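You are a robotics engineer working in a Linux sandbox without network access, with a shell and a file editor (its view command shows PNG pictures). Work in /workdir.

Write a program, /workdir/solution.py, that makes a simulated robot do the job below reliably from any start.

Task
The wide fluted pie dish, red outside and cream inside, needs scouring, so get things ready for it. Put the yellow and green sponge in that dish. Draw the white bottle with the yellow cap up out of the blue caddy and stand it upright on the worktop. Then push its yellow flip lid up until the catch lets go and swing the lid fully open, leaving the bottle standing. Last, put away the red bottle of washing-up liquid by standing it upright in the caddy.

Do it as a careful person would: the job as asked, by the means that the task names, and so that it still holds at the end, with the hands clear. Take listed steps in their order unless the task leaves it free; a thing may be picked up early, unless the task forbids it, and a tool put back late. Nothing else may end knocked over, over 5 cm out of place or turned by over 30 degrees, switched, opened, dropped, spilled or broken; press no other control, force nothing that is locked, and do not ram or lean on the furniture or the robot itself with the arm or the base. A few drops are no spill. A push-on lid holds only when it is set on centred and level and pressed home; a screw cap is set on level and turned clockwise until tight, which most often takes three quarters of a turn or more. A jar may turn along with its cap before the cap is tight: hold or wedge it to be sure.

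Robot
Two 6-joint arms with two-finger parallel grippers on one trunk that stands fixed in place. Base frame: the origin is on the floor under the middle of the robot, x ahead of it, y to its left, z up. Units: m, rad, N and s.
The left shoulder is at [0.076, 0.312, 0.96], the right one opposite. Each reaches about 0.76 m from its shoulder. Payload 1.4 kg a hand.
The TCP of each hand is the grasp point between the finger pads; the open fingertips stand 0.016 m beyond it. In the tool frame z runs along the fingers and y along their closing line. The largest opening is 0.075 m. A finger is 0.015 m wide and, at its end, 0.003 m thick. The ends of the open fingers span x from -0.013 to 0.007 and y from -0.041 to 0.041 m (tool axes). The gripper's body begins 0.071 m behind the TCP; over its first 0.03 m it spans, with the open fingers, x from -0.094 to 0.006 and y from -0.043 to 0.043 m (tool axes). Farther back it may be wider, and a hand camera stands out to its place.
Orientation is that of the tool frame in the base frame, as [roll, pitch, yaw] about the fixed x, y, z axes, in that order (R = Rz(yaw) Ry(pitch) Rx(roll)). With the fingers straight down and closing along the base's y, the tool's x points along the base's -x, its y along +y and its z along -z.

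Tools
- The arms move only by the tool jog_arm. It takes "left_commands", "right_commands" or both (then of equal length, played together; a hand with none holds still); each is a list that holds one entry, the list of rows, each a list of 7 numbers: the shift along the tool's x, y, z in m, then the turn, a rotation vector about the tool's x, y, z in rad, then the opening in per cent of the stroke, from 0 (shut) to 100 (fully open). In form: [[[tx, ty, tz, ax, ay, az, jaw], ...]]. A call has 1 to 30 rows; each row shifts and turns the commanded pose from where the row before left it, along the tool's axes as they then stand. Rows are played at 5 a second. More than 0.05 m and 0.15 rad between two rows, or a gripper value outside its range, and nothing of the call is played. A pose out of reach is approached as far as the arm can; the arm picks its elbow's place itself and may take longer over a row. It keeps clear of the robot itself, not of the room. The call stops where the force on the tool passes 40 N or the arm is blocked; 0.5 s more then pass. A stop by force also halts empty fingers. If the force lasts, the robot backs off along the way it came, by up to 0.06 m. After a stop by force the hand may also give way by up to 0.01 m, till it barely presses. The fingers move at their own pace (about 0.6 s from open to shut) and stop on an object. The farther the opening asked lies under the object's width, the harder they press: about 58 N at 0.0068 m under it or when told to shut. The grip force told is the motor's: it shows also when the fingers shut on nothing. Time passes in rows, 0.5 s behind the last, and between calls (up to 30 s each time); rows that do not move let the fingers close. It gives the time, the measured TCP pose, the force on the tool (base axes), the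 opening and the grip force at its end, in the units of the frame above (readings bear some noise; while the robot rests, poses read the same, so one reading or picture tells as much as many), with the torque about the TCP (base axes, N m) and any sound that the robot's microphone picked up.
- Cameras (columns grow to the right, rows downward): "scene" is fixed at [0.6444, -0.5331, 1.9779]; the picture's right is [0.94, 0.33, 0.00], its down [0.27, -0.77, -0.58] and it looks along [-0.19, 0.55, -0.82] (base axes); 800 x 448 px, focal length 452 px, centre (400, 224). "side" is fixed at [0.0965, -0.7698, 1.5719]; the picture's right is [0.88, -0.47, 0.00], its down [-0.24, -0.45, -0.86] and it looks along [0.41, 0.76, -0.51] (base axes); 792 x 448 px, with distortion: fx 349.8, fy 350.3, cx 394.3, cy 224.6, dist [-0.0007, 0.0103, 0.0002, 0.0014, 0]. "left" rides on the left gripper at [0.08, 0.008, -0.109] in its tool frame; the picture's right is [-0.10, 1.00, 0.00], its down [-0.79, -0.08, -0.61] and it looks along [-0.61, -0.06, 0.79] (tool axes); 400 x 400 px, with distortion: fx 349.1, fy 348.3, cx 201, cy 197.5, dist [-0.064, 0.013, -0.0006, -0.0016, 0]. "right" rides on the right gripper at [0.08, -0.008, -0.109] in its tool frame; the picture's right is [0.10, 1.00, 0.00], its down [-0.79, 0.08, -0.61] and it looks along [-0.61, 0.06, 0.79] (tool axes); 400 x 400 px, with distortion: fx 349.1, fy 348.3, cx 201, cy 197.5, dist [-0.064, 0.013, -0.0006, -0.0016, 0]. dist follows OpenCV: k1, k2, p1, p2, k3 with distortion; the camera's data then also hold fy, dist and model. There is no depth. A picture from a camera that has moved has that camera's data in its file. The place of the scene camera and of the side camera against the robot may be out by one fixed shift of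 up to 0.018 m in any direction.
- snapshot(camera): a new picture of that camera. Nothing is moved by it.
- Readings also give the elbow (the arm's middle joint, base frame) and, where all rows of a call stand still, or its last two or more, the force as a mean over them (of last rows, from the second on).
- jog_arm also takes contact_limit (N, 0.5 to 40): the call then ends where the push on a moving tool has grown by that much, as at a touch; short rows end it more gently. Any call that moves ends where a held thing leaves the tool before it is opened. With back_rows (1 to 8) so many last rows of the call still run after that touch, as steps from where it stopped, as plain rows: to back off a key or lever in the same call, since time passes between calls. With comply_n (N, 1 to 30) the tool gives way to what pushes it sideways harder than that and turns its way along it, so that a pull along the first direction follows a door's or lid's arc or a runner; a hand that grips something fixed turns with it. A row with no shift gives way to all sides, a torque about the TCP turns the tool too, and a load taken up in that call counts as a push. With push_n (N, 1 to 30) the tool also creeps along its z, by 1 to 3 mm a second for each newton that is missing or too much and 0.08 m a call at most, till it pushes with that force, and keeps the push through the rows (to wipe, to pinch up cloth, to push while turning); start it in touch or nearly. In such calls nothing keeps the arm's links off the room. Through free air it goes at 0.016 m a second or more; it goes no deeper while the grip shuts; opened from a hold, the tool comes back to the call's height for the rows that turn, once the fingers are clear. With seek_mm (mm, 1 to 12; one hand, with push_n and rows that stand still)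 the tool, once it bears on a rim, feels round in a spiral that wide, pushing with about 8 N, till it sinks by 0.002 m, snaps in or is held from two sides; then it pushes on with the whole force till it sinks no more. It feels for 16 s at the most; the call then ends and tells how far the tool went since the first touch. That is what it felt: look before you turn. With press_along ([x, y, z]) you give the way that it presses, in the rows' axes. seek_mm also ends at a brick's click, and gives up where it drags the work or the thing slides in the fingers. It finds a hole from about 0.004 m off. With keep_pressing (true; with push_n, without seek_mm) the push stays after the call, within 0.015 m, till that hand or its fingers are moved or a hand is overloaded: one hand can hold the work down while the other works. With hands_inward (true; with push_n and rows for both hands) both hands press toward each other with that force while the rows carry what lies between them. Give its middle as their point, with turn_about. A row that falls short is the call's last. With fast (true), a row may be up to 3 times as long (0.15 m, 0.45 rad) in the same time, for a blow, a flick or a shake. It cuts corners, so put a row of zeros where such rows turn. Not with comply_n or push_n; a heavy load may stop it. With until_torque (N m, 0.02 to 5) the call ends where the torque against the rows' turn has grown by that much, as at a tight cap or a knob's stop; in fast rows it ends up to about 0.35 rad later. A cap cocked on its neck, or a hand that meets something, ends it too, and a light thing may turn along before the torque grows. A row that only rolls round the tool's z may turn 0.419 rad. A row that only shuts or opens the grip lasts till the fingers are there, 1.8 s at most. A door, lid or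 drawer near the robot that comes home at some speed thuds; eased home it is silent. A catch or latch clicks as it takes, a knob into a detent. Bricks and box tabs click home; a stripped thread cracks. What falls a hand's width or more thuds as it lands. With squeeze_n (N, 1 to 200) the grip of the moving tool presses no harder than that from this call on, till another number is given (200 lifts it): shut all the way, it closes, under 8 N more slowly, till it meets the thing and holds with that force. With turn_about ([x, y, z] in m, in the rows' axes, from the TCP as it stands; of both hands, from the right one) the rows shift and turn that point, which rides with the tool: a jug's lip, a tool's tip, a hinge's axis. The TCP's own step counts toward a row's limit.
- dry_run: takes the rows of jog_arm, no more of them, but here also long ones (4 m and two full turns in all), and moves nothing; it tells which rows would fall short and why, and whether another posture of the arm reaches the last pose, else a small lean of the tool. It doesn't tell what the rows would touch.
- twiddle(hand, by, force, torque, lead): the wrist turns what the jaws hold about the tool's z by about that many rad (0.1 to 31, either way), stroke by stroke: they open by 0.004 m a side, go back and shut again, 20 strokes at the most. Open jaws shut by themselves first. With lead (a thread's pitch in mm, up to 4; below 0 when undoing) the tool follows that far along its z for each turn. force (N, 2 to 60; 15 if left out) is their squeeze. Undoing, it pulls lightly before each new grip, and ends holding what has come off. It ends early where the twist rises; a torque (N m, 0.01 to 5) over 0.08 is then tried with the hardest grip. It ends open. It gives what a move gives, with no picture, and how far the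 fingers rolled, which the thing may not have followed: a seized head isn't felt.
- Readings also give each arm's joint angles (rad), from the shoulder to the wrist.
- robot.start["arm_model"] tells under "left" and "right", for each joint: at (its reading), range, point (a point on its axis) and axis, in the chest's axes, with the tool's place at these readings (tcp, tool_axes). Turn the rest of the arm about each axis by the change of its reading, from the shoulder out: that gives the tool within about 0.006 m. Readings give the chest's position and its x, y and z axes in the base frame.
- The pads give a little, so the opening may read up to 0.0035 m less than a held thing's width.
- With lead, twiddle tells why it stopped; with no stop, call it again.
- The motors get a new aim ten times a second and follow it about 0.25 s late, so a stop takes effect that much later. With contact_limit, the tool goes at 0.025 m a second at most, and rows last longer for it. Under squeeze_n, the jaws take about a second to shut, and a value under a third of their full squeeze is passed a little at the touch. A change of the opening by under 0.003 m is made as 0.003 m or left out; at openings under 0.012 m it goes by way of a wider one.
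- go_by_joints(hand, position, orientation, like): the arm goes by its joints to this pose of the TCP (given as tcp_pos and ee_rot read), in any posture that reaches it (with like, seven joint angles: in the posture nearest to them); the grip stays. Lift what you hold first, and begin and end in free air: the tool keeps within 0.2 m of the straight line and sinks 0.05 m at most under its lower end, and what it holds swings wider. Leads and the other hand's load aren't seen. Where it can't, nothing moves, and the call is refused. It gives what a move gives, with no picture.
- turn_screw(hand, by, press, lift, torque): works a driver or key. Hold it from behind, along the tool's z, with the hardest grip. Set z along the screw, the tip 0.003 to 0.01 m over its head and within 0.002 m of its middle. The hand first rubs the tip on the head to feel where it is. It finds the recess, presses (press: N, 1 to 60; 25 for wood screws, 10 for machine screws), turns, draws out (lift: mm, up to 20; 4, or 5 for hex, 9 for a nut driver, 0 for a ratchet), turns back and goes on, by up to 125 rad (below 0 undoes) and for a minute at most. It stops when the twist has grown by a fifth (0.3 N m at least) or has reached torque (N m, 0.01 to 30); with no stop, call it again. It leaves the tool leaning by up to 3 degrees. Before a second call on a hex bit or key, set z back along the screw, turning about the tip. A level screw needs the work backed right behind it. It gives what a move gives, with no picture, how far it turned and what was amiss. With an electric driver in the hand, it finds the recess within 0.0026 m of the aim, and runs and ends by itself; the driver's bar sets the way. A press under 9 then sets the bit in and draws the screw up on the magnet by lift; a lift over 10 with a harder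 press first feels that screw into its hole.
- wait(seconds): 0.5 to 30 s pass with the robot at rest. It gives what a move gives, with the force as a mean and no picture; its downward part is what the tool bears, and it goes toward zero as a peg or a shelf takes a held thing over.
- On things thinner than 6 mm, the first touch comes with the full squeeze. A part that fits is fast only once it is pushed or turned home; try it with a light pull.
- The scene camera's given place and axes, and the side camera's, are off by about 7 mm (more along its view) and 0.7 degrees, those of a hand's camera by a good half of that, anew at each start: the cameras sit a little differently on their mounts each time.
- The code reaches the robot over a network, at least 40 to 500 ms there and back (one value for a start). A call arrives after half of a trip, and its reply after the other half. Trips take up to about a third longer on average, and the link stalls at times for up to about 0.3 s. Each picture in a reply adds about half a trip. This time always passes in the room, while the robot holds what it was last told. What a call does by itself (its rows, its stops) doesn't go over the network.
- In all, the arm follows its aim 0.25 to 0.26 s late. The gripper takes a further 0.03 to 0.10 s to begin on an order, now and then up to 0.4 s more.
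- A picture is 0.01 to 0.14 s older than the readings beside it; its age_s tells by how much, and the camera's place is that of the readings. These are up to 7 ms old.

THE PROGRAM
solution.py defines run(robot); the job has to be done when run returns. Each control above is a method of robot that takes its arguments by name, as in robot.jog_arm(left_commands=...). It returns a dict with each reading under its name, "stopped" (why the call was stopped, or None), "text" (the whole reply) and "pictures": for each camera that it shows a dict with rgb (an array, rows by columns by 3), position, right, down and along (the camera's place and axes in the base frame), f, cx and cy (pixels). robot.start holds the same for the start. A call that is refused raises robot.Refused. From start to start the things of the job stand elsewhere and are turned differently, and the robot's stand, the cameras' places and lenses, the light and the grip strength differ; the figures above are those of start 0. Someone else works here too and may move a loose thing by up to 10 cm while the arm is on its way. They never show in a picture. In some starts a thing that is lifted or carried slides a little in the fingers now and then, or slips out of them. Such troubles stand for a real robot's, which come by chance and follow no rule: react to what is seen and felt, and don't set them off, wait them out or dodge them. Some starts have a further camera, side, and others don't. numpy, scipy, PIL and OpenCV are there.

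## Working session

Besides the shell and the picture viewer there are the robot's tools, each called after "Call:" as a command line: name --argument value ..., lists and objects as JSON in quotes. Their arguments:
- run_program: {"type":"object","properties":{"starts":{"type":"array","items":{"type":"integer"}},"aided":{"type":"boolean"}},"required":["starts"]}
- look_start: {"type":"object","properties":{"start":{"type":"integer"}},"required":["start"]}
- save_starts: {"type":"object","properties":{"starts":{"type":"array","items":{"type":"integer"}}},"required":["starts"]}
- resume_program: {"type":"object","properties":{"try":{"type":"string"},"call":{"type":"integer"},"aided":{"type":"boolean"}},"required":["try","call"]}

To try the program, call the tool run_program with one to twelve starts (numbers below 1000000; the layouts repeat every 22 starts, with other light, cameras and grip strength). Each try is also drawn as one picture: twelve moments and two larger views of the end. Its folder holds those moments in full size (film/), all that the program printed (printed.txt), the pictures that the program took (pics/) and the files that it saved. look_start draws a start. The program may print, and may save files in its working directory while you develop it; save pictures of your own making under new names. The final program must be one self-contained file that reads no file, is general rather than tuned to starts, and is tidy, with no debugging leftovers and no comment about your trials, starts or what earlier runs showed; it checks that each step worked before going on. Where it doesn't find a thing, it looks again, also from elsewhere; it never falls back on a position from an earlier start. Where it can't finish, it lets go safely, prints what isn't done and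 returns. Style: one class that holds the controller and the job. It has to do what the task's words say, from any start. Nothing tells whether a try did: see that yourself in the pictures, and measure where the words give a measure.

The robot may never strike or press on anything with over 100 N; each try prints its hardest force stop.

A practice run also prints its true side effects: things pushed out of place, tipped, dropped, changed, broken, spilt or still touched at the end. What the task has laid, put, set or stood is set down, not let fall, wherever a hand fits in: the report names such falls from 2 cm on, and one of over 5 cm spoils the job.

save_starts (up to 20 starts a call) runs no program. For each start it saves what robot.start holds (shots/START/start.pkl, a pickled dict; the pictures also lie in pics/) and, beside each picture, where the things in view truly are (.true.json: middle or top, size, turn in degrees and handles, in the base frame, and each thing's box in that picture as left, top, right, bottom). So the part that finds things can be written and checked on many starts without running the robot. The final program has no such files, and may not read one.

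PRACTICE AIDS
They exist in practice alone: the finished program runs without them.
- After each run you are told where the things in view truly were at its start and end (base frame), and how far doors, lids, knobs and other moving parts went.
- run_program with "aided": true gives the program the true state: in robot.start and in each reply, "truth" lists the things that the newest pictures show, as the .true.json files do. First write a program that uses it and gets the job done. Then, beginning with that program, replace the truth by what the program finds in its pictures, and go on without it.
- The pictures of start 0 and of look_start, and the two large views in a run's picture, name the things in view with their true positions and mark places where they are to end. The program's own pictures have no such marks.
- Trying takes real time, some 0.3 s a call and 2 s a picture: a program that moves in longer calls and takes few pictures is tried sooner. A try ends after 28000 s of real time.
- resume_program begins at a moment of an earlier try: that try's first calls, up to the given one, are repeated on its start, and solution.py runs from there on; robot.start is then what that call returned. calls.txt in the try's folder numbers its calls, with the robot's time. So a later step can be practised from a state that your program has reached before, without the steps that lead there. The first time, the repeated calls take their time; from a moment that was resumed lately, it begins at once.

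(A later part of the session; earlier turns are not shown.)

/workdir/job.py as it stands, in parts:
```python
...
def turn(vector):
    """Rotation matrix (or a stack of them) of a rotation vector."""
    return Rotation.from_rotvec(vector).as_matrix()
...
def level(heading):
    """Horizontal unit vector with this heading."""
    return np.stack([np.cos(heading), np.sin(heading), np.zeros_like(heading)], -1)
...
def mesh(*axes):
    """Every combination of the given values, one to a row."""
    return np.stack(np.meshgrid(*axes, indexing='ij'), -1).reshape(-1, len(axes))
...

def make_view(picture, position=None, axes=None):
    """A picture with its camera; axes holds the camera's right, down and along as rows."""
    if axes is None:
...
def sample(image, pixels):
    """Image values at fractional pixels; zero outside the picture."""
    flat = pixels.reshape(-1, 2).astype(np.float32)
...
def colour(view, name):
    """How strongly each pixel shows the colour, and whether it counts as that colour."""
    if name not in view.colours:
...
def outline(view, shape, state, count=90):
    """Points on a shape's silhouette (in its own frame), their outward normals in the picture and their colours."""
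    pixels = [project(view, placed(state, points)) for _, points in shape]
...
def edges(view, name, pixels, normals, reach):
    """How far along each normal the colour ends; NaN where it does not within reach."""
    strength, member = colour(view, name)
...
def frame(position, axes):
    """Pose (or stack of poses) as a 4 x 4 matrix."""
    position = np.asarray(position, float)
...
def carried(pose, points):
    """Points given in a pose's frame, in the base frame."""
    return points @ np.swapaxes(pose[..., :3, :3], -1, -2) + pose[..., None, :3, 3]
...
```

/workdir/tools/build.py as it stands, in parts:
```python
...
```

View /workdir/view/p.png

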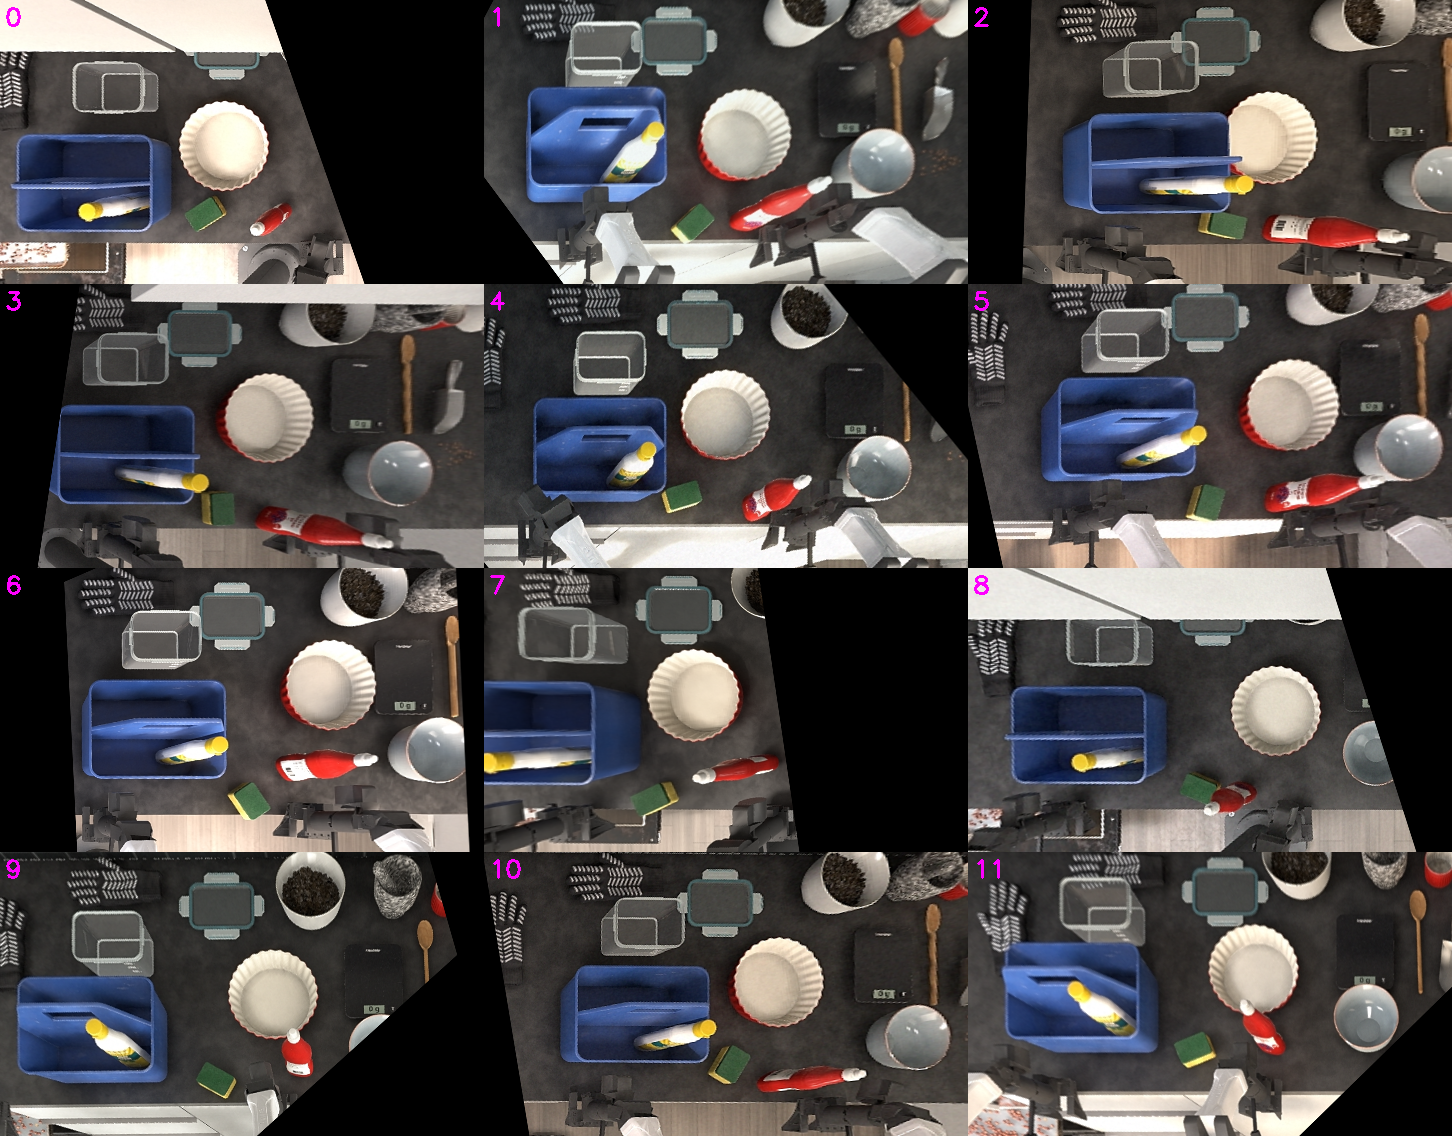

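```bash
cd /workdir && cp -r src src_old && cat > src/a_geom.py <<'E'
"""Gets things ready for scouring the pie dish.

The sponge goes into the dish, the white bottle comes out of the caddy and has its flip lid opened, and the red bottle
goes into the caddy. Things are found by fitting their silhouettes to the pictures: roughly with the fixed cameras,
then closely with the camera of the hand that is to take them. Units are m, rad and N.
"""
from types import SimpleNamespace

import cv2
import numpy as np
from scipy.spatial.transform import Rotation

UP = np.array([0.0, 0.0, 1.0])
DEG = np.pi / 180
TOP = 0.923             # height of the worktop
EDGE = 0.36             # x of the worktop's front edge


# ---------------------------------------------------------------- geometry

def unit(vector):
    return vector / np.linalg.norm(vector, axis=-1, keepdims=True)


def turn(vector):
    """Rotation matrix (or a stack of them) of a rotation vector."""
    return Rotation.from_rotvec(vector).as_matrix()


def turn_between(a, b):
    """Rotation vector, in a's own axes, that leads from pose a to pose b."""
    return Rotation.from_matrix(a[:3, :3].T @ b[:3, :3]).as_rotvec()


def level(heading):
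    """Horizontal unit vector with this heading."""
    return np.stack([np.cos(heading), np.sin(heading), np.zeros_like(heading)], -1)


def wrap(angle, period=2 * np.pi):
    return (angle + period / 2) % period - period / 2


def mesh(*axes):
    """Every combination of the given values, one to a row."""
    return np.stack(np.meshgrid(*axes, indexing='ij'), -1).reshape(-1, len(axes))


def frame(position, axes):
    """Pose (or stack of poses) as a 4 x 4 matrix."""
    position = np.asarray(position, float)
    pose = np.zeros(np.broadcast_shapes(position.shape[:-1], axes.shape[:-2]) + (4, 4))
    pose[..., :3, :3], pose[..., :3, 3], pose[..., 3, 3] = axes, position, 1
    return pose


def frame_of(state):
    """Pose of a thing from its state: [x, y, z of its foot, yaw, lean about x, lean about y]."""
    return frame(state[..., :3], turn(state[..., [4, 5, 3]] * [1, 1, 0]) @ turn(state[..., 3:4] * UP))


def carried(pose, points):
    """Points given in a pose's frame, in the base frame."""
    return points @ np.swapaxes(pose[..., :3, :3], -1, -2) + pose[..., None, :3, 3]


def placed(state, points):
    return carried(frame_of(state), points)


def shifted(pose, shift):
    return frame(pose[..., :3, 3] + shift, pose[..., :3, :3])


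def distance(a, b):
    """How far two states or points lie apart on the worktop."""
    return np.linalg.norm((a - b)[..., :2], axis=-1)


def straight(start, end, count):
    """Evenly spaced poses on the way from one pose to another, without the first."""
    part = np.arange(1, count + 1)[:, None] / count
    return frame(start[:3, 3] + part * (end - start)[:3, 3], start[:3, :3] @ turn(part * turn_between(start, end)))


def minimise(cost, bounds, random, rounds=10, size=150):
    """Parameters within the bounds that make the cost least, by differential evolution."""
    low, high = np.array(bounds, float).T
    trials = np.vstack([(low + high) / 2, random.uniform(low, high, (5 * size, len(low)))])
    costs = cost(trials)
    for done in range(rounds):
        keep = np.argsort(costs)[:20]
        base, plus, minus = trials[keep][random.integers(20, size=(3, size))]
        noise = random.normal(size=base.shape) * (high - low) * 0.06 * (1 - done / rounds)
        new = np.clip(base + (0.6 * (plus - minus) + noise) * (random.random(base.shape) < 0.7), low, high)
        trials, costs = np.vstack([trials[keep], new]), np.r_[costs[keep], cost(new)]
    return trials[costs.argmin()], costs.min()


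E
cat > src/b_shapes.py <<'E'
# ---------------------------------------------------------------- the things

def ring(a, b, z, power=2.0, count=32):
    """Points of a level superellipse with half-axes a and b."""
    angle = np.linspace(0, 2 * np.pi, count, endpoint=False)
    circle = level(angle)
    return np.sign(circle) * abs(circle) ** (2 / power) * [a, b, 0] + z * UP


def rounded(a, b, radius, z):
    """Points of a level rectangle with half-sides a and b and rounded corners."""
    points = ring(radius, radius, z, count=24) @ turn(UP * np.pi / 24)
    return points + np.sign(points) * [a - radius, b - radius, 0]


def piece(colour_name, *rings):
    """A convex piece of one colour. One without a colour only hides what lies behind it."""
    return colour_name, np.vstack(rings)


SPONGE = [piece('sponge', rounded(0.048, 0.0325, 0.004, 0.0), rounded(0.048, 0.0325, 0.004, 0.032))]
DISH = [piece('pale', ring(0.124, 0.124, 0.045))]
CADDY = [piece('blue', rounded(0.165, 0.115, 0.025, 0.0), rounded(0.18, 0.13, 0.035, 0.115)),
         piece('blue', mesh([-0.065, 0.065], [-0.004, 0.004], [0.115, 0.21]))]
WHITE_BODY = [piece('pale', ring(0.018, 0.018, 0.184), ring(0.0172, 0.0172, 0.191)),
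              piece('pale', ring(0.027, 0.019, 0.17, 2.2), ring(0.018, 0.018, 0.184)),
              piece('pale', ring(0.04, 0.023, 0.135, 2.4), ring(0.039, 0.023, 0.148, 2.4),
                    ring(0.0355, 0.0222, 0.157, 2.3), ring(0.027, 0.019, 0.17, 2.2)),
              piece(None, ring(0.04, 0.023, 0.0, 2.4), ring(0.04, 0.023, 0.135, 2.4))]
RED_BOTTLE = [piece('red', ring(0.039, 0.025, 0.1, 2.4), ring(0.039, 0.025, 0.128, 2.4),
                    ring(0.0355, 0.0235, 0.14, 2.4), ring(0.0255, 0.019, 0.16, 2.2)),
              piece('red', ring(0.0255, 0.019, 0.16, 2.2), ring(0.016, 0.014, 0.18)),
              piece('red', ring(0.016, 0.014, 0.18), ring(0.012, 0.012, 0.196)),
              piece('pale', ring(0.015, 0.015, 0.196), ring(0.015, 0.015, 0.211)),
              piece('pale', ring(0.009, 0.009, 0.211), ring(0.009, 0.009, 0.223), ring(0.007, 0.007, 0.225)),
              piece('red', ring(0.034, 0.023, 0.07, 2.4), ring(0.039, 0.025, 0.1, 2.4)),
              piece('red', ring(0.036, 0.022, 0.0, 2.4), ring(0.039, 0.025, 0.006, 2.4),
                    ring(0.039, 0.025, 0.04, 2.4), ring(0.034, 0.023, 0.07, 2.4))]

HINGE = np.array([0.0, 0.02, 0.207])        # the white bottle's y leads from the lid's tab to its hinge


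def on_lid(angle, points):
    """Where points of the shut flip lid come to lie when it is open by this angle."""
    return (points - HINGE) @ turn([-angle, 0, 0]).T + HINGE


def white_bottle(angle):
    """The white bottle with its lid open by this angle."""
    lid = np.vstack([ring(0.0195, 0.0195, 0.205), ring(0.0195, 0.0195, 0.2135), ring(0.018, 0.018, 0.2148)])
    return [piece('yellow', ring(0.0195, 0.0195, 0.191), ring(0.0195, 0.0195, 0.205)),
            piece('yellow', on_lid(angle, lid))] + WHITE_BODY


E
cat > src/c_vision.py <<'E'
# ---------------------------------------------------------------- pictures

def make_view(picture):
    """A picture with its camera; axes holds the camera's right, down and along as rows."""
    rgb = cv2.GaussianBlur(np.asarray(picture['rgb'], np.float32), (0, 0), 0.7)
    return SimpleNamespace(
        rgb=rgb, clear=np.ones(rgb.shape[:2], np.float32), colours={}, glint=1,
        position=np.array(picture['position'], float),
        axes=Rotation.from_matrix([picture['right'], picture['down'], picture['along']]).as_matrix(),
        focal=np.array([picture['f'], picture.get('fy', picture['f'])]), centre=np.array([picture['cx'], picture['cy']]),
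        dist=np.array(picture.get('dist', np.zeros(5)), float))


def project(view, points):
    local = (points - view.position) @ view.axes.T
    xy = np.clip(local[..., :2] / np.maximum(local[..., 2:], 0.005), -2.5, 2.5)
    x, y = xy[..., 0], xy[..., 1]
    r2 = x * x + y * y
    k1, k2, p1, p2, k3 = view.dist
    gain = 1 + r2 * (k1 + r2 * (k2 + r2 * k3))
    bent = np.stack([x * gain + 2 * p1 * x * y + p2 * (r2 + 2 * x * x),
                     y * gain + 2 * p2 * x * y + p1 * (r2 + 2 * y * y)], -1)
    return bent * view.focal + view.centre


def hide(view, points):
    """Mark the part of the picture behind a convex body as telling nothing."""
    cv2.fillConvexPoly(view.clear, cv2.convexHull(np.round(project(view, points)).astype(np.int32)), 0)


def sample(image, pixels):
    """Image values at fractional pixels; zero outside the picture."""
    flat = pixels.reshape(-1, 2).astype(np.float32)
    count = len(flat)
    flat = np.pad(flat, ((0, 1024 - count % 1024), (0, 0)))
    values = cv2.remap(image, flat.reshape(-1, 1024, 2), None, cv2.INTER_LINEAR, borderValue=0)
    return values.ravel()[:count].reshape(pixels.shape[:-1])


def colour(view, name):
    """How strongly each pixel shows the colour, and whether it counts as that colour."""
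    if name not in view.colours:
        r, g, b = np.moveaxis(view.rgb, 2, 0)
        if name == 'sponge':
            (yellow, is_yellow), (green, is_green) = colour(view, 'yellow'), colour(view, 'green')
            strength, member = np.maximum(yellow, 2 * green), is_yellow + is_green > 0
        elif name == 'blue':
            strength = b - r
            member = (strength > 0.33 * b + 6) & (b - g > 0.17 * b + 2)
        elif name == 'red':
            strength = r - np.maximum(g, b)
            member = strength > 0.45 * r + 8
        elif name == 'yellow':
            strength = np.minimum(r, g) - b
            member = (strength > 0.26 * r + 8) & (g > 0.66 * r)
        elif name == 'green':
            strength = g - (r + b) / 2
            member = (g - r > 0.1 * g + 3) & (g - b > 0.12 * g + 3)
        elif name == 'pale':
            strength = view.rgb.min(2)
            member = (strength > 100) & (strength > 0.6 * view.rgb.max(2))
        else:
            strength = -60 * np.log(g + 10)
            member = g < 0.8 * cv2.dilate(g, np.ones((15, 15), np.uint8))
        images = strength, member.astype(np.float32)
        if name in ('yellow', 'red', 'blue'):
            kernel = cv2.getStructuringElement(cv2.MORPH_ELLIPSE, (view.glint, view.glint))
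            images = [cv2.morphologyEx(image, cv2.MORPH_CLOSE, kernel) for image in images]
        view.colours[name] = images
    return view.colours[name]


def outline(view, shape, state, count=90):
    """Points on a shape's silhouette (in its own frame), their outward normals in the picture and their colours."""
    pose = frame_of(state)
    pixels = [project(view, carried(pose, points)) for _, points in shape]
    hulls = [cv2.convexHull(p.astype(np.float32), returnPoints=False)[:, 0] for p in pixels]
    sides = [np.roll(p[hull], -1, 0) - p[hull] for p, hull in zip(pixels, hulls)]
    lengths = [np.linalg.norm(side, axis=1) + 1e-9 for side in sides]
    normals = [np.c_[side[:, 1], -side[:, 0]] / length[:, None] for side, length in zip(sides, lengths)]
    spacing = max(1.5, np.linalg.norm([length.sum() for length, (name, _) in zip(lengths, shape) if name]) / count)
    found = []
    for i, (name, points) in enumerate(shape):
        if name is None:
            continue
        ends = np.cumsum(lengths[i])
        along = np.arange(0, ends[-1], spacing)
        side = np.searchsorted(ends, along, 'right')
        part = (1 - (ends[side] - along) / lengths[i][side])[:, None]
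        spots = points[hulls[i][side]] * (1 - part) + points[np.roll(hulls[i], -1)[side]] * part
        beyond = project(view, carried(pose, spots)) + 1.5 * normals[i][side]
        keep = np.ones(len(spots), bool)
        for j, (other, _) in enumerate(shape):
            if j != i:
                gap = ((beyond[:, None] - pixels[j][hulls[j]]) * normals[j]).sum(2).max(1)
                keep &= gap > (0 if other == name or j > i else -3)
        found.append((spots[keep], normals[i][side][keep], np.full(keep.sum(), name, object)))
    return [np.concatenate(column) for column in zip(*found)]


def search(view, shape, states, shifts, band):
    """Among the states, each moved by each shift, the one that best has the shape's colours just inside its
    silhouette and not just outside. Gives its score and that state."""
    blur = 0.5 * band * view.focal[0] / np.linalg.norm(placed(states[len(states) // 2], shape[0][1]).mean(0) - view.position)
    images = {name: cv2.GaussianBlur(colour(view, name)[1] * view.clear, (0, 0), np.clip(blur, 0.5, 10))
              for name, _ in shape if name}
    best = 0.0, states[0]
    for state in states:
        spots, normals, names = outline(view, shape, state, 44)
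        points, outward = placed(state, spots), band * normals @ view.axes[:2]
        score = np.zeros(len(shifts))
        for name in set(names):
            mine = names == name
            inside = sample(images[name], project(view, (points - outward)[mine] + shifts[:, None]))
            outside = sample(images[name], project(view, (points + outward)[mine] + shifts[:, None]))
            score += (inside - outside).sum(1) / len(points)
        if score.max() > best[0]:
            best = score.max(), state + np.r_[shifts[score.argmax()], 0, 0, 0]
    return best


def edges(view, name, pixels, normals, reach):
    """How far along each normal the colour ends; NaN where it does not within reach."""
    strength, member = colour(view, name)
    steps = np.arange(-reach - 3, reach + 3.1, 0.5)
    line = pixels[:, None] + steps[:, None] * normals[:, None]
    values, within, clear = sample(strength, line), sample(member, line), sample(view.clear, line)
    fall = np.maximum(values[:, 4:-8] - values[:, 8:-4], 0)
    wanted = (within[:, :-12] + within[:, 2:-10] > 0.8) & (within[:, 12:] < 0.6) & (clear[:, 12:] > 0.9)
    steps = steps[6:-6]
    merit = fall * wanted * np.exp(-0.5 * (steps / reach) ** 2)
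    weight = fall ** 2 * (abs(steps - steps[merit.argmax(1)][:, None]) < 1.6) + 1e-9
    return np.where(merit.max(1) > 2, (weight * steps).sum(1) / weight.sum(1), np.nan)


def fit(view, shape, state, prior, spread, reaches=(10, 7, 5, 3, 3, 3)):
    """Pull the shape's silhouette onto its colours' edges. Gives the state and the share of the edges that was found."""
    spread, support = np.maximum(spread, 1e-6), 0.0
    for reach in reaches:
        spots, normals, names = outline(view, shape, state)
        pixels, *moved = project(view, placed(state + 1e-5 * np.eye(7, 6, -1), spots))
        misses = np.full(len(spots), np.nan)
        for name in set(names):
            mine = names == name
            misses[mine] = edges(view, name, pixels[mine], normals[mine], reach)
        seen = sample(view.clear, pixels) > 0.9
        good = seen & np.isfinite(misses)
        rows, misses = ((np.array(moved) - pixels) * normals).sum(2).T[good] / 1e-5, misses[good]
        support = (abs(misses) < 2).sum() / max(seen.sum(), 0.4 * len(seen), 1)
        change = np.zeros(6)
        for scale in (0.7 * reach, 0.45 * reach, 0.3 * reach):
            weight = 0.25 / (1 + ((misses - rows @ change) / scale) ** 2) ** 2
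            change = np.linalg.solve(rows.T @ (rows * weight[:, None]) + np.diag(spread ** -2),
                                     rows.T @ (weight * misses) + (prior - state) / spread ** 2)
        state = state + change
    return state, support


E
cat > src/d_arm.py <<'E'
# ---------------------------------------------------------------- the arms

BASE = {'left': np.array([0.06, 0.3, 0.96]), 'right': np.array([0.06, -0.3, 0.96])}
OTHER = {'left': 'right', 'right': 'left'}
SHOULDER, UPPER, FORE, WRIST = 0.02, 0.264, np.hypot(0.245, 0.06), 0.074
CRANK = np.arctan2(0.06, 0.245)
WRIST_TO_TCP = np.array([0.044, 0.0, 0.166])
LOWEST = np.array([-2.0, -1.536, CRANK + 0.1, -1.536, -1.536, -2.06])
HIGHEST = np.array([2.0, 2.06, 3.05, 1.536, 1.536, 2.06])
STIFFNESS = np.array([80.0, 80.0, 80.0, 10.0, 10.0, 10.0])        # N m / rad
FRICTION = np.array([0.008, 0.014, 0.012, 0.007, 0.008, 0.006])   # rad that a moving joint trails its aim
STROKE = 0.075

# Corners of one open finger's tip, of that whole finger and of the palm, in the tool frame.
FINGERTIP = np.array([[0.0058, 0.0463, -0.014], [0.0055, 0.0428, 0.002], [0.005, 0.0402, 0.016],
                      [0.0042, 0.0378, 0.016], [-0.0065, 0.0376, 0.016], [-0.02, 0.0376, 0.001]])
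FINGER = np.vstack([FINGERTIP, [[0.007, 0.066, -0.056], [0.007, 0.0376, -0.056], [-0.065, 0.0376, -0.04],
                                [-0.065, 0.06, -0.056]]])
PALM = mesh([-0.1, 0.007], [-0.07, 0.07], [-0.056, -0.06])
MIRROR = np.array([1, -1, 1])


def pointing(heading, pitch, roll=0.0):
    """Tool axes with the fingers along a heading and pitched down; at zero roll they close level, camera below."""
    heading, pitch, roll = np.broadcast_arrays(heading, pitch, roll)
    angles = np.stack([heading, pitch + np.pi / 2, roll], -1)
    return Rotation.from_euler('ZYZ', angles.reshape(-1, 3)).as_matrix().reshape(heading.shape + (3, 3))


def reaching(point, axes, spot):
    """The pose with these axes that puts a spot of the tool on a point."""
    return frame(point - axes @ np.asarray(spot, float), axes)


def backed(pose, way):
    """The pose drawn back along the fingers."""
    return shifted(pose, -way * pose[..., :3, 2])


def forward(hand, joints):
    """The tool's pose, and a point on each joint's axis with its direction."""
    swing, lift, elbow, bend, side, roll = np.moveaxis(joints[..., None], -2, 0)
    out = level(swing[..., 0])
    across = np.cross(UP, out)
    shoulder = BASE[hand] + SHOULDER * out
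    middle = shoulder + UPPER * (np.sin(lift) * out + np.cos(lift) * UP)
    slope = lift + elbow - CRANK
    cuff = middle + FORE * (np.sin(slope) * out + np.cos(slope) * UP)
    ahead = np.sin(lift + elbow + bend) * out + np.cos(lift + elbow + bend) * UP
    wrist = cuff + WRIST * ahead
    under = np.cross(across, ahead)
    z = np.cos(side) * ahead + np.sin(side) * across
    x = np.cos(roll) * under + np.sin(roll) * np.cross(z, under)
    axes = np.stack([x, np.cross(z, x), z], -1)
    return (frame(wrist + axes @ WRIST_TO_TCP, axes),
            np.stack([BASE[hand] + 0 * out, shoulder, middle, cuff, wrist, wrist], -2),
            np.stack([UP + 0 * out, across, across, across, -under, z], -2))


def inverse(hand, pose):
    """Joint angles for a pose. Out of reach, the elbow comes out beyond its range, the more the farther."""
    x, z = pose[..., :3, 0], pose[..., :3, 2]
    wrist = pose[..., :3, 3] - pose[..., :3, :3] @ WRIST_TO_TCP - BASE[hand]
    swing = np.arctan2(wrist[..., 1], wrist[..., 0])
    out = level(swing)
    side = np.arcsin(np.clip((z * np.cross(UP, out)).sum(-1), -1, 1))
    pitch = np.arctan2(-z[..., 2], (z * out).sum(-1))
    under = -np.sin(pitch)[..., None] * out - np.cos(pitch)[..., None] * UP
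    roll = np.arctan2((x * np.cross(z, under)).sum(-1), (x * under).sum(-1))
    far = (wrist * out).sum(-1) - SHOULDER - WRIST * np.cos(pitch)
    high = wrist[..., 2] + WRIST * np.sin(pitch)
    span = np.hypot(far, high)
    lift = np.arctan2(far, high) - np.arccos(np.clip((span ** 2 + UPPER ** 2 - FORE ** 2) / (2 * span * UPPER), -1, 1))
    elbow = CRANK + np.arccos(np.clip((span ** 2 - UPPER ** 2 - FORE ** 2) / (2 * UPPER * FORE), -1, 1))
    bend = pitch + np.pi / 2 - lift - elbow
    return np.stack([swing, lift, elbow - 5 * np.maximum(span - UPPER - FORE, 0), bend, side, roll], -1)


def slack(joints):
    """How far the joints are from the nearest end of their ranges."""
    return np.minimum(joints - LOWEST, HIGHEST - joints).min(-1)


def yielding(hand, joints, force, spot=(0.0, 0.0, 0.0)):
    """How far each soft joint gives under a force that acts at a spot of the tool."""
    pose, points, axes = forward(hand, joints)
    lever = carried(pose, np.array([spot], float)) - points
    return (axes * np.cross(lever, np.asarray(force, float)[..., None, :])).sum(-1) / STIFFNESS


E
cat > src/e_room.py <<'E'
# ---------------------------------------------------------------- room to move

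# Balls [x, y, z, radius] in the tool frame; a finger's are given for shut jaws.
FINGER_BALLS = np.array([[-0.001, 0.001, 0.010, 0.006], [-0.007, 0.002, -0.004, 0.011], [-0.005, 0.005, -0.024, 0.012],
                         [-0.03, 0.005, -0.024, 0.012], [-0.008, 0.013, -0.045, 0.015], [-0.05, 0.013, -0.045, 0.015]])
HAND_BALLS = np.vstack([mesh([-0.012, -0.05, -0.085], [-0.027, 0, 0.027], [-0.078], [0.02]),
                        mesh([-0.044], [0], [-0.11, -0.14, -0.17], [0.036]),
                        mesh([0, 0.025, 0.05], [0], [-0.123], [0.012]), [[0.081, 0, -0.118, 0.022]]])

# Upright blocks [x, y, yaw, half length, half width, corner radius, height over the worktop, wall or 0 if solid].
FURNITURE = np.array([[EDGE + 1, 0, 0, 1, 2, 0.001, 0, 0], [0, 0, 0, 0.05, 0.05, 0.05, 1, 0]])


def arm_balls(hand, joints, opening):
    """Centres and radii of balls that cover the fingers, then the hand and the forearm."""
    pose, points, _ = forward(hand, joints)
    finger = FINGER_BALLS + [0, opening / 2, 0, 0]
    balls = np.vstack([finger, finger * [*MIRROR, 1], HAND_BALLS])
    part = np.linspace(0, 1, 6)[:, None]
    forearm = points[..., 2:3, :] * (1 - part) + points[..., 3:4, :] * part
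    return np.concatenate([carried(pose, balls[:, :3]), forearm], -2), np.r_[balls[:, 3], np.full(len(part), 0.045)]


def room(centres, radii, blocks):
    """Least distance from the balls to the blocks; below zero inside one."""
    xs, ys, zs = np.ascontiguousarray(np.moveaxis(centres - TOP * UP, -1, 0), np.float32)
    least = np.ones(xs.shape, np.float32)
    for x, y, yaw, length, width, corner, height, wall in np.asarray(blocks, np.float32):
        u = abs((xs - x) * np.cos(yaw) + (ys - y) * np.sin(yaw)) - (length - corner)
        v = abs((ys - y) * np.cos(yaw) - (xs - x) * np.sin(yaw)) - (width - corner)
        beside = corner_distance(u, v) - corner
        least = np.minimum(least, corner_distance(abs(beside) - wall / 2 if wall else beside, zs - height))
    return (least - radii).min(-1)


def corner_distance(u, v):
    """Signed distance from the quadrant in which u and v are both negative."""
    return np.sqrt(np.maximum(u, 0) ** 2 + np.maximum(v, 0) ** 2) + np.minimum(np.maximum(u, v), 0)


def apart(first, second):
    """Least distance between two sets of balls."""
    (a, a_radii), (b, b_radii) = [(centres.astype(np.float32), radii.astype(np.float32)) for centres, radii in (first, second)]
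    squares = (a * a).sum(-1)[..., :, None] + (b * b).sum(-1)[..., None, :] - 2 * a @ np.swapaxes(b, -1, -2)
    return (np.sqrt(np.maximum(squares, 0)) - a_radii[:, None] - b_radii).min((-1, -2))


def crowding(margin):
    """Cost of a margin: 1 for none, falling off quickly with room to spare."""
    return np.exp(-np.maximum(margin, 0) / 0.012) + np.maximum(-margin, 0) / 0.003


E
rm src/z_job.py; cp job.py job_old.py; python3 tools/build.py
cat > tools/dims.py <<'E'
import sys,pickle,json,time,glob; sys.path[:0]=['/workdir/tools','/workdir']
from job import *; from mont import mont
np.set_printoptions(precision=4,suppress=True,linewidth=200)
NAMES=dict(dish='pie dish',caddy='carry caddy',white='cream cleaner',red='washing-up liquid')
def states(things):
    d={x['name']:x for x in things}; T={}
    for k,n in NAMES.items():
        if n in d: x=d[n]; T[k]=np.array([*x['centre'][:2],x['foot_top_z'][0],np.radians(x['yaw']),0,0])
    if 'sponge' in d:
        c=np.array(d['sponge']['corners']); e=[c[1]-c[0],c[2]-c[1]]; e=max(e,key=lambda v:np.hypot(v[0],v[1]))
        T['sponge']=np.array([*d['sponge']['centre'][:2],d['sponge']['centre'][2]-0.016,np.arctan2(e[1],e[0]),0,0])
    return T
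def load(i):
    s=pickle.load(open(f'/workdir/shots/{i}/start.pkl','rb')); T={}
    for f in glob.glob(f'/workdir/shots/{i}/pics/*.true.json'): T.update(states(json.load(open(f))['things']))
    return s,T
def draw(v,items,sc=1):
    rgb=v.rgb.copy(); rgb[...,0]+=50*(1-v.clear)
    im=cv2.resize(rgb.clip(0,255).astype(np.uint8),None,fx=sc,fy=sc,interpolation=cv2.INTER_CUBIC)
    for shape,st in items:
        sp,n,_=outline(v,shape,st)
        for u in (project(v,placed(st,sp))+0.5)*sc-0.5: cv2.circle(im,(round(u[0]),round(u[1])),1,(0,255,0),-1)
    return im
E
cat > tools/s1.py <<'E'
from dims import *
SH=dict(caddy=(CADDY,[-90],0.012),dish=(DISH,[0],0.008),red=(RED_BOTTLE,[0,60,120],0.005),sponge=(SPONGE,np.arange(0,180,30),0.007),white=(white_bottle(0),[-90],0.005))
for i in range(int(sys.argv[1]),int(sys.argv[2])):
    s,T=load(i)
    for c in('scene','side'):
        if c not in s['pictures']: print(i,'no side'); continue
        v=make_view(s['pictures'][c]); o=[]; t=time.time()
        for k,(sh,yaws,band) in SH.items():
            st=mesh(np.arange(0.44,0.85,0.16),np.arange(-0.56,0.5,0.16),[TOP],np.radians(yaws),[0],[0]); g=np.arange(-0.08,0.08,0.008)
            sc,b=search(v,sh,st,mesh(g,g,[0]),band)
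            f,sup=fit(v,sh,b,b,np.array([.02,.02,0,.3,0,0]),(4,3,3))
            e=(f-T[k]); bad='!!!' if np.hypot(*e[:2])>0.06 else ''
            o.append(f"{k}{bad} {sc:.2f}/{sup:.2f} ({e[0]*1e3:3.0f},{e[1]*1e3:3.0f},{np.degrees(wrap(e[3],np.pi)) if k!='dish' else 0:3.0f})")
        print(f'{i:2d} {c:5s}',*o,f'{time.time()-t:.1f}s',flush=True)
E
(python3 tools/s1.py 0 20 > /tmp/a.txt & python3 tools/s1.py 20 40 > /tmp/b.txt; wait; cat /tmp/a.txt /tmp/b.txt)
```

```text
 0 scene caddy 0.76/0.85 (  1, 13,  0) dish 0.79/0.64 (  5,  9,  0) red 0.61/0.86 ( -0,  9, -1) sponge 0.84/1.00 (  1,  9, -1) white 0.50/0.60 (  1, -7, 12) 1.0s
 0 side  caddy 0.70/0.86 ( 10, 26, -0) dish 0.74/0.76 ( 14, 17,  0) red 0.38/0.42 (  5, 18,-12) sponge 0.65/0.84 (  8, 21, -5) white 0.57/0.81 ( 12, 34,  3) 1.0s
 1 scene caddy 0.85/0.91 ( 11, 21,  0) dish 0.82/0.76 (  8, 21,  0) red 0.60/0.87 ( 12, 17, -4) sponge 0.54/0.79 (  9, 18, -2) white 0.62/0.78 ( 15, 16, -6) 0.9s
 1 side  caddy 0.82/0.63 ( -4,-26,  1) dish 0.58/0.64 (  2,-46,  0) red 0.39/0.80 (-15,-50, -3) sponge 0.45/0.55 (-14,-39, -2) white 0.56/0.70 (-10,-27,  7) 0.9s
 2 scene caddy 0.81/0.53 ( -1,-37,  0) dish!!! 0.66/0.58 (  8,-64,  0) red!!! 0.68/0.86 ( -0,-64, 17) sponge 0.70/0.96 ( -3,-52,  5) white 0.51/0.76 (  2,-54,  1) 1.0s
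 2 side  caddy!!! 0.74/0.74 (-11, 65,  1) dish 0.62/0.71 (  6, 31,  0) red 0.49/0.67 (-11, 42, 65) sponge 0.33/0.43 (-21, 47, 79) white!!! 0.47/0.68 (-11, 80,  2) 1.0s
 3 scene caddy 0.66/0.85 ( -5, -3, -0) dish 0.81/0.99 ( -8,  4,  0) red 0.66/0.84 ( -4, 10, 36) sponge 0.73/0.89 ( -4,  4, -4) white 0.52/0.49 ( -4, 12, -6) 0.9s
 3 side  caddy 0.84/0.61 ( -0,-31,  1) dish!!! 0.70/0.62 (  8,-76,  0) red!!! 0.44/0.65 (-17,-91, 41) sponge!!! 0.72/0.98 (102,-492, 89) white!!! 0.64/0.78 ( -7,-75,  7) 1.0s
 4 scene caddy 0.88/0.88 ( 11, -3,  0) dish 0.73/0.64 ( 18, -3,  0) red 0.67/0.85 ( 10, -5, -2) sponge 0.65/1.00 ( 11, -3,  2) white 0.62/0.76 ( 12, -5, -3) 0.9s
 4 side  caddy 0.75/0.95 ( -3,  9,  0) dish 0.81/0.85 (  1,  5,  0) red 0.39/0.50 ( -4,  5, -9) sponge 0.38/0.52 ( -4,  5, -0) white 0.72/0.80 ( -4, 15,-10) 1.2s
 5 scene caddy 0.86/0.79 ( 28, -8, -0) dish 0.72/0.60 ( 40,-19,  0) red 0.53/0.83 ( 27,-25,  8) sponge 0.61/0.96 ( 25,-16,  0) white 0.55/0.82 ( 30,-20, -4) 1.0s
 5 side  caddy 0.81/0.87 (  3, -3,  1) dish 0.83/0.91 (  2,  2,  0) red 0.37/0.60 ( 10, 11,-45) sponge 0.37/0.53 (  7,  2,  5) white 0.52/0.73 (  1,-11,  6) 1.0s
 6 scene caddy 0.85/0.92 ( -6, -2,  0) dish 0.81/0.73 ( -4, -1,  0) red 0.55/0.85 ( -7, -8,  3) sponge 0.70/0.87 ( -8, -6, -0) white 0.66/0.72 ( -4, -9, -5) 0.9s
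 6 side  caddy 0.77/0.69 ( 11,-34, -1) dish!!! 0.65/0.79 ( 27,-59,  0) red!!! 0.38/0.65 (  9,-68,-35) sponge!!! 0.65/0.88 (218,-480, 64) white!!! 0.74/0.84 ( 13,-72,  8) 1.0s
 7 scene caddy 0.75/0.97 (  9,  8, -0) dish 0.71/0.48 (  7, -3,  0) red 0.57/0.73 (  4, -0,  9) sponge 0.73/1.00 (  5,  3, -0) white 0.62/0.74 (  7, 14, -0) 1.0s
 7 side  caddy!!! 0.56/0.52 (-15,101,  3) dish 0.65/0.68 ( -2, 45,  0) red!!! 0.46/0.76 (-15, 69,  3) sponge!!! 0.48/0.62 (-21, 65,  0) white!!! 0.51/0.73 (-17,114,  2) 1.0s
 8 scene caddy 0.87/0.99 (  5,  7,  0) dish 0.74/0.69 (  8,  1,  0) red 0.50/0.74 (  5,  2, -2) sponge 0.58/0.58 (  6,  1,  1) white 0.53/0.66 (  3,  7, -1) 0.9s
 8 side  caddy 0.55/0.60 (-11, 40,  2) dish 0.60/0.47 (  3, 21,  0) red 0.56/0.78 (-12, 27, -6) sponge 0.50/0.61 (  1, 32,-34) white!!! 0.55/0.41 ( 71,-654,  3) 0.9s
 9 scene caddy 0.90/1.00 (-24, 25,  0) dish 0.80/0.68 (-20, 25,  0) red 0.45/0.66 (-19, 19, 17) sponge 0.88/1.00 (-23, 21,  0) white 0.59/0.77 (-19, 26,  5) 0.9s
 9 side  caddy 0.71/0.74 (  3, 39, -1) dish 0.69/0.41 (  4, 18,  0) red 0.46/0.64 ( -3, 22, -1) sponge 0.48/0.45 (-29, 35, 28) white!!! 0.67/0.88 ( -1, 69, -7) 0.9s
10 scene caddy 0.83/0.94 (-14,-11, -1) dish 0.77/0.88 (-21,-12,  0) red 0.58/0.87 (-19,-12, -1) sponge 0.82/1.00 (-18,-10, -0) white 0.58/0.76 (-14,-15, -3) 1.0s
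10 side  caddy 0.73/0.85 ( -9, 30,  1) dish 0.69/0.66 ( -0, 16,  0) red 0.63/0.85 (-12, 22, -1) sponge 0.71/0.83 (-10, 22, -0) white 0.60/0.82 (-10, 50,  1) 1.1s
11 scene caddy 0.90/1.00 ( 15, 22, -0) dish 0.75/0.66 ( 18, 12,  0) red 0.49/0.74 ( 12, 16, -1) sponge 0.82/1.00 ( 13, 17,  0) white 0.48/0.77 ( 17, 23,  6) 1.1s
11 side  caddy 0.43/0.81 (  4,-13, -1) dish 0.55/0.63 ( 10,-13,  0) red 0.55/0.85 (  0, -8, 36) sponge!!! 0.71/0.87 (138,-366,-13) white 0.64/0.74 ( -3,  6, 12) 1.0s
12 scene caddy 0.91/0.54 ( 13,-11, -1) dish 0.73/0.58 ( 14,-10,  0) red 0.60/0.79 (  3,-11,  9) sponge 0.83/1.00 (  5, -7, -0) white 0.61/0.67 (  9,-14, -5) 1.0s
12 side  caddy 0.81/0.91 ( -4,-22, -0) dish 0.57/0.64 ( -0,-24,  0) red 0.53/0.72 ( -8,-22, 14) sponge!!! 0.40/0.45 ( 73,-244, 50) white 0.60/0.73 ( -6,-32,  3) 1.1s
13 scene caddy 0.88/0.89 (  3,-17, -1) dish 0.76/0.47 (  1,-28,  0) red 0.57/0.75 ( -5,-20,-11) sponge 0.61/0.79 ( -3,-16, -0) white 0.65/0.77 (  3,-19, -5) 0.9s
13 side  caddy 0.67/0.80 (  2, 23, -1) dish 0.67/0.55 ( 10, 11,  0) red 0.52/0.79 ( -2, 10,-12) sponge 0.73/1.00 ( -1, 14,  1) white 0.50/0.68 ( -7, 41,  5) 0.9s
14 scene caddy 0.86/0.90 ( -1,  6, -0) dish 0.86/1.00 ( -3, 13,  0) red 0.57/0.81 ( -1, 11, -0) sponge 0.61/1.00 ( -1,  9,  0) white 0.58/0.76 (  1,  5, -2) 0.9s
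14 side  caddy 0.51/0.88 (  2, -8,  1) dish 0.81/0.88 (  8, -1,  0) red 0.47/0.61 (  6,  3,-72) sponge 0.41/0.44 (-19,  0, 18) white 0.56/0.64 (  0,-11, -1) 0.9s
15 scene caddy 0.85/0.91 ( 19,  4, -0) dish 0.76/0.68 ( 29,  1,  0) red 0.37/0.62 ( 20,  1,  0) sponge 0.74/0.78 ( 18,  3, -3) white 0.63/0.73 ( 19, -3, -2) 1.0s
15 side  caddy 0.43/0.46 ( 20, 11, -1) dish 0.57/0.67 (  8, -1,  0) red 0.73/0.85 ( 10,  3,  0) sponge!!! 0.46/0.51 (417,411,-81) white 0.38/0.57 ( 34, 17,  3) 0.9s
16 scene caddy 0.83/0.92 (  5, 23,  0) dish 0.77/0.90 (  7, 38,  0) red 0.44/0.77 (  8, 40, -5) sponge 0.41/0.60 ( 11, 36,  2) white 0.62/0.81 (  6, 25,  4) 1.0s
16 side  caddy 0.48/0.52 (-12, 52, -3) dish 0.57/0.43 (  0, 21,  0) red 0.41/0.70 (-14, 26,  5) sponge 0.30/0.41 (-14, 31,  2) white!!! 0.38/0.57 (-23, 76, -1) 1.0s
17 scene caddy 0.89/0.90 ( 11, -8, -0) dish 0.68/0.53 (  5,-10,  0) red 0.65/0.78 (  7,-12, -2) sponge 0.69/0.83 (  9,-10, -1) white 0.59/0.79 ( 10,-14, -5) 0.9s
17 side  caddy 0.72/0.89 ( -2, 26, -0) dish 0.64/0.49 ( -3,  6,  0) red 0.65/0.76 ( -2, 10, -6) sponge 0.45/0.54 ( -4, 18, -1) white 0.68/0.76 ( -6, 46,  2) 0.9s
18 scene caddy 0.84/0.98 ( -8, 23,  0) dish 0.73/0.49 ( -0, 11,  0) red 0.64/0.78 ( -7, 12, -2) sponge 0.55/0.70 ( -9, 14, -0) white 0.55/0.79 ( -8, 25,  2) 0.9s
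18 side  caddy!!! 0.57/0.48 (-38, 49,  2) dish 0.62/0.48 (-13, 36,  0) red 0.48/0.63 (-31, 24, -5) sponge 0.45/0.67 (-22, 32, 32) white!!! 0.34/0.56 (-48, 90,  2) 1.0s
19 scene caddy 0.79/0.62 (  4, 39,  2) dish 0.54/0.40 (  2, 15,  0) red 0.49/0.83 (  1, 27,  5) sponge 0.75/1.00 ( -1, 30, -0) white 0.58/0.76 (  4, 50,  4) 0.9s
19 side  caddy!!! 0.39/0.36 (-12, 64, -3) dish 0.61/0.46 (  1, 36,  0) red 0.39/0.59 (-13, 36, 53) sponge 0.22/0.32 (-17, 53, -2) white!!! 0.44/0.43 (137,-719,  5) 0.9s
20 scene caddy 0.87/0.84 (  6,-18, -0) dish 0.72/0.51 ( 10,-30,  0) red 0.63/0.80 (  4,-30,-13) sponge 0.76/1.00 (  4,-23, -1) white 0.68/0.76 (  7,-25, -4) 0.9s
20 side  caddy 0.60/0.62 ( -3, 40, -0) dish 0.62/0.51 ( 10, 23,  0) red 0.35/0.59 ( -8, 21,-13) sponge 0.66/0.99 ( -7, 29, -1) white!!! 0.30/0.19 (-83,-678, 10) 1.1s
21 scene caddy 0.72/0.61 (  8, 58,  0) dish 0.52/0.51 ( 13, 25,  0) red 0.68/0.89 (  4, 28, -3) sponge 0.68/0.97 (  1, 35,  2) white 0.52/0.71 (  2, 48, -8) 0.9s
21 side  caddy 0.44/0.53 ( -6, 27,  0) dish 0.68/0.59 (  4, 16,  0) red 0.55/0.67 ( -9, 20, -8) sponge 0.46/0.65 (  6, 28, 21) white!!! 0.52/0.38 ( 73,-668, -2) 1.0s
22 scene caddy 0.70/0.61 ( -7,  8,  1) dish 0.58/0.52 ( -9, 10,  0) red 0.56/0.85 ( -4,  6,  4) sponge 0.56/0.73 ( -7,  9,  1) white 0.55/0.68 (-10,  5,  3) 0.9s
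22 side  caddy 0.30/0.42 ( -7, 23, -0) dish 0.62/0.69 ( -4, 12,  0) red 0.46/0.50 ( -3, 19,-12) sponge 0.43/0.51 ( -8, 44,-71) white 0.66/0.90 ( -1, 32,  3) 1.0s
23 scene caddy 0.80/0.89 (  6, -5,  0) dish 0.86/0.92 (  8, -7,  0) red 0.37/0.54 (  8, -2, -9) sponge 0.71/1.00 (  7, -6,  0) white 0.56/0.87 (  7, -4,  1) 0.9s
23 side  caddy 0.63/0.81 (  6, 19, -1) dish 0.61/0.53 ( 11,  5,  0) red 0.40/0.51 ( -2, 16, 44) sponge 0.44/0.60 ( -0, 12, -1) white 0.58/0.79 (  3, 28, -3) 0.9s
24 scene caddy 0.59/0.88 ( 16,  2,  0) dish 0.58/0.58 ( 18,  2,  0) red 0.65/0.81 ( 16,  5,  4) sponge 0.64/0.96 ( 15,  3,  2) white 0.69/0.84 ( 16, -2, -0) 1.0s
24 side  caddy 0.78/0.87 (  1,-19,  0) dish 0.50/0.61 (  5,-20,  0) red 0.49/0.83 ( -1,-15, 15) sponge 0.43/0.60 (-19,-16, 17) white 0.60/0.76 ( -1,-30, -0) 1.0s
25 scene caddy 0.82/0.99 ( -1, 11, -0) dish 0.58/0.60 (  4,  0,  0) red 0.36/0.63 ( -2,  4, -1) sponge 0.81/1.00 ( -2,  4,  1) white 0.53/0.71 ( -2, -5,  7) 1.1s
25 side  caddy 0.44/0.58 (  4,-39, -0) dish 0.66/0.53 ( 16,-48,  0) red 0.48/0.72 (-10,-53, 37) sponge!!! 0.65/0.59 ( 91,-229, 85) white 0.70/0.70 ( -4,-49,  7) 1.1s
26 scene caddy 0.88/0.92 ( -1, -9, -1) dish 0.79/0.60 ( -9,-11,  0) red 0.68/0.85 ( -8,-12, -6) sponge 0.58/0.65 ( -7, -9,  1) white 0.62/0.74 ( -1,-15, -4) 0.9s
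26 side  caddy 0.70/0.89 (  7,  9, -0) dish 0.72/0.70 ( 10,  2,  0) red 0.51/0.66 (  5,  5, -8) sponge 0.58/1.00 (  6,  4, -1) white 0.57/0.75 (  4, 13, -0) 1.1s
27 scene caddy 0.85/0.70 ( 16,-26, -1) dish 0.52/0.47 ( 30,-44,  0) red 0.63/0.85 ( 14,-56,  9) sponge 0.69/1.00 ( 12,-44,  0) white 0.55/0.78 ( 18,-40, -5) 1.0s
27 side  caddy!!! 0.59/0.49 (-21, 61,  1) dish 0.61/0.43 ( -1, 35,  0) red 0.60/0.73 (-19, 36,  9) sponge 0.49/0.68 (-21, 46, -1) white!!! 0.40/0.31 ( 72,-622,  4) 0.9s
28 scene caddy 0.84/0.49 ( 16, -6, -0) dish 0.63/0.47 ( 19,-17,  0) red 0.52/0.81 (  8,-24,-21) sponge 0.79/0.92 (  6,-16,  0) white 0.63/0.74 ( 13,-20, -5) 1.0s
28 side  caddy 0.70/0.89 (-10, 20,  1) dish 0.68/0.54 (  5,  5,  0) red 0.64/0.84 ( -6, 13,-19) sponge 0.29/0.37 ( 38, 24,-25) white 0.67/0.78 (-12, 39,  9) 1.0s
29 scene caddy 0.84/0.99 (  4, 12, -0) dish 0.64/0.51 (  2, -1,  0) red 0.56/0.80 (  0,  3,  3) sponge 0.73/1.00 (  1,  7, -1) white 0.56/0.64 (  3,  7,  0) 1.0s
29 side  caddy 0.76/0.87 ( -1, 50, -0) dish 0.64/0.68 (  8, 34,  0) red 0.44/0.81 ( -3, 34, -9) sponge 0.82/1.00 ( -5, 41,  0) white 0.66/0.89 ( -2, 59, -5) 1.0s
30 scene caddy 0.76/0.87 (  4,-21, -1) dish 0.71/0.48 ( -3,-20,  0) red 0.64/0.83 ( -4,-19, -4) sponge 0.64/0.75 ( -3,-18,  0) white 0.63/0.78 (  3,-22, -5) 1.1s
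30 side  caddy 0.32/0.32 (-21, 42,  3) dish 0.49/0.50 (  1, 12,  0) red 0.45/0.71 (-13, 19, -8) sponge 0.30/0.41 (-15, 25, -9) white 0.41/0.65 (-23, 55,  1) 0.9s
31 scene caddy 0.81/0.90 (-15, 23, -1) dish 0.71/0.47 (-18, 15,  0) red 0.49/0.73 (-15, 12, -0) sponge 0.76/0.91 (-17, 15,  0) white 0.61/0.77 (-16, 28,  1) 1.0s
31 side  caddy 0.65/0.64 (-11, 50, -2) dish 0.55/0.40 (  4, 22,  0) red 0.48/0.66 (-11, 21, -8) sponge 0.62/0.78 (-15, 37,  1) white!!! 0.48/0.64 (-26, 91,  3) 1.2s
32 scene caddy 0.87/1.00 ( 26, -5, -0) dish 0.76/0.52 ( 20, -9,  0) red 0.63/0.87 ( 20, -4, -3) sponge 0.90/1.00 ( 23, -6, -0) white 0.52/0.78 ( 24, -4,  2) 1.0s
32 side  caddy 0.75/0.65 (  9, 59,  1) dish 0.58/0.51 ( 17, 34,  0) red 0.63/0.69 (  2, 42,  5) sponge 0.43/0.53 (  4, 48,  0) white!!! 0.57/0.75 ( 11,105, -7) 1.0s
33 scene caddy 0.80/0.81 ( 24, -4, -0) dish 0.73/0.69 ( 31, -6,  0) red 0.64/0.87 ( 22,-12, -3) sponge 0.77/1.00 ( 20, -7,  0) white 0.59/0.83 ( 27,-11, -8) 1.0s
33 side  caddy 0.63/0.77 (  9, 13,  0) dish 0.67/0.40 ( 12,  8,  0) red 0.49/0.80 (  8,  5,  2) sponge 0.47/0.59 ( 10,  4,  0) white 0.70/0.90 ( 11, 22, -9) 1.3s
34 scene caddy 0.79/0.80 ( -2,-20,  0) dish 0.71/0.63 (  1,-36,  0) red 0.55/0.83 ( -9,-30, 11) sponge!!! 0.48/0.53 (-13,-61, 14) white 0.59/0.67 ( -7,-29, -2) 0.9s
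34 side  caddy 0.72/0.73 ( -5, 36, -1) dish 0.56/0.49 (  5, 25,  0) red 0.60/0.81 ( -8, 22, 10) sponge 0.19/0.26 ( -9, 26, -1) white 0.57/0.80 (-10, 57, -2) 1.1s
35 scene caddy 0.85/0.88 ( -3, -0,  0) dish 0.80/0.82 ( -3,  1,  0) red 0.58/0.80 ( -4, -4,-11) sponge 0.82/1.00 ( -5, -2,  1) white 0.65/0.80 (  1, -3, -4) 0.9s
35 side  caddy 0.86/0.85 ( -3,-18,  1) dish 0.74/0.77 (  4,-21,  0) red 0.57/0.82 ( -6,-30, -7) sponge!!! 0.45/0.40 ( 49,-270, 73) white 0.63/0.75 ( -6,-34,  8) 1.0s
36 scene caddy 0.71/0.94 (-16,-11, -0) dish 0.78/0.74 (-14, -4,  0) red 0.34/0.47 ( -5,  8, 75) sponge 0.51/0.66 (-23, -9,  9) white 0.50/0.68 (-16,-14,  2) 1.0s
36 side  caddy 0.76/0.90 (  1, 21,  0) dish 0.73/0.52 ( 11,  9,  0) red 0.71/0.87 ( -2,  9,  1) sponge 0.19/0.41 ( -2, 15,  1) white 0.70/0.90 (  2, 34, -3) 0.9s
37 scene caddy 0.87/0.95 (-10,-11,  0) dish 0.75/0.70 ( -4, -8,  0) red 0.63/0.78 ( -7,-15,  1) sponge 0.80/0.91 ( -8,-13, -3) white 0.53/0.61 ( -9,-17,  5) 1.0s
37 side  caddy 0.47/0.50 ( 21, 35, -2) dish 0.65/0.71 ( 12, 17,  0) red 0.61/0.77 ( 12, 21, -2) sponge 0.75/0.89 ( 12, 26, -2) white 0.57/0.79 ( 28, 35,  4) 0.9s
38 scene caddy 0.86/0.80 ( 13, 49, -0) dish 0.65/0.57 ( 15, 26,  0) red 0.53/0.66 (  5, 29,  1) sponge 0.73/0.84 (  6, 32,  1) white 0.50/0.79 ( 12, 42,  6) 1.1s
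38 side  caddy!!! 0.35/0.32 (-44,103, -2) dish 0.54/0.38 ( -3, 30,  0) red 0.50/0.51 (-26, 32, 27) sponge 0.37/0.49 (-26, 44,  3) white!!! 0.43/0.61 (-61,154, -1) 1.0s
39 scene caddy 0.79/0.76 ( 11,-25, -1) dish 0.58/0.57 ( 19,-30,  0) red 0.57/0.73 (  5,-35,-10) sponge 0.78/1.00 (  4,-25,  0) white 0.59/0.77 ( 12,-23, -9) 0.9s
39 side  caddy 0.66/0.83 ( -3, 27, -1) dish 0.77/0.60 (  8, 19,  0) red 0.54/0.66 ( -3, 13, -6) sponge 0.56/0.64 ( -5, 16, -1) white 0.57/0.78 (-13, 51, 13) 0.9s
```

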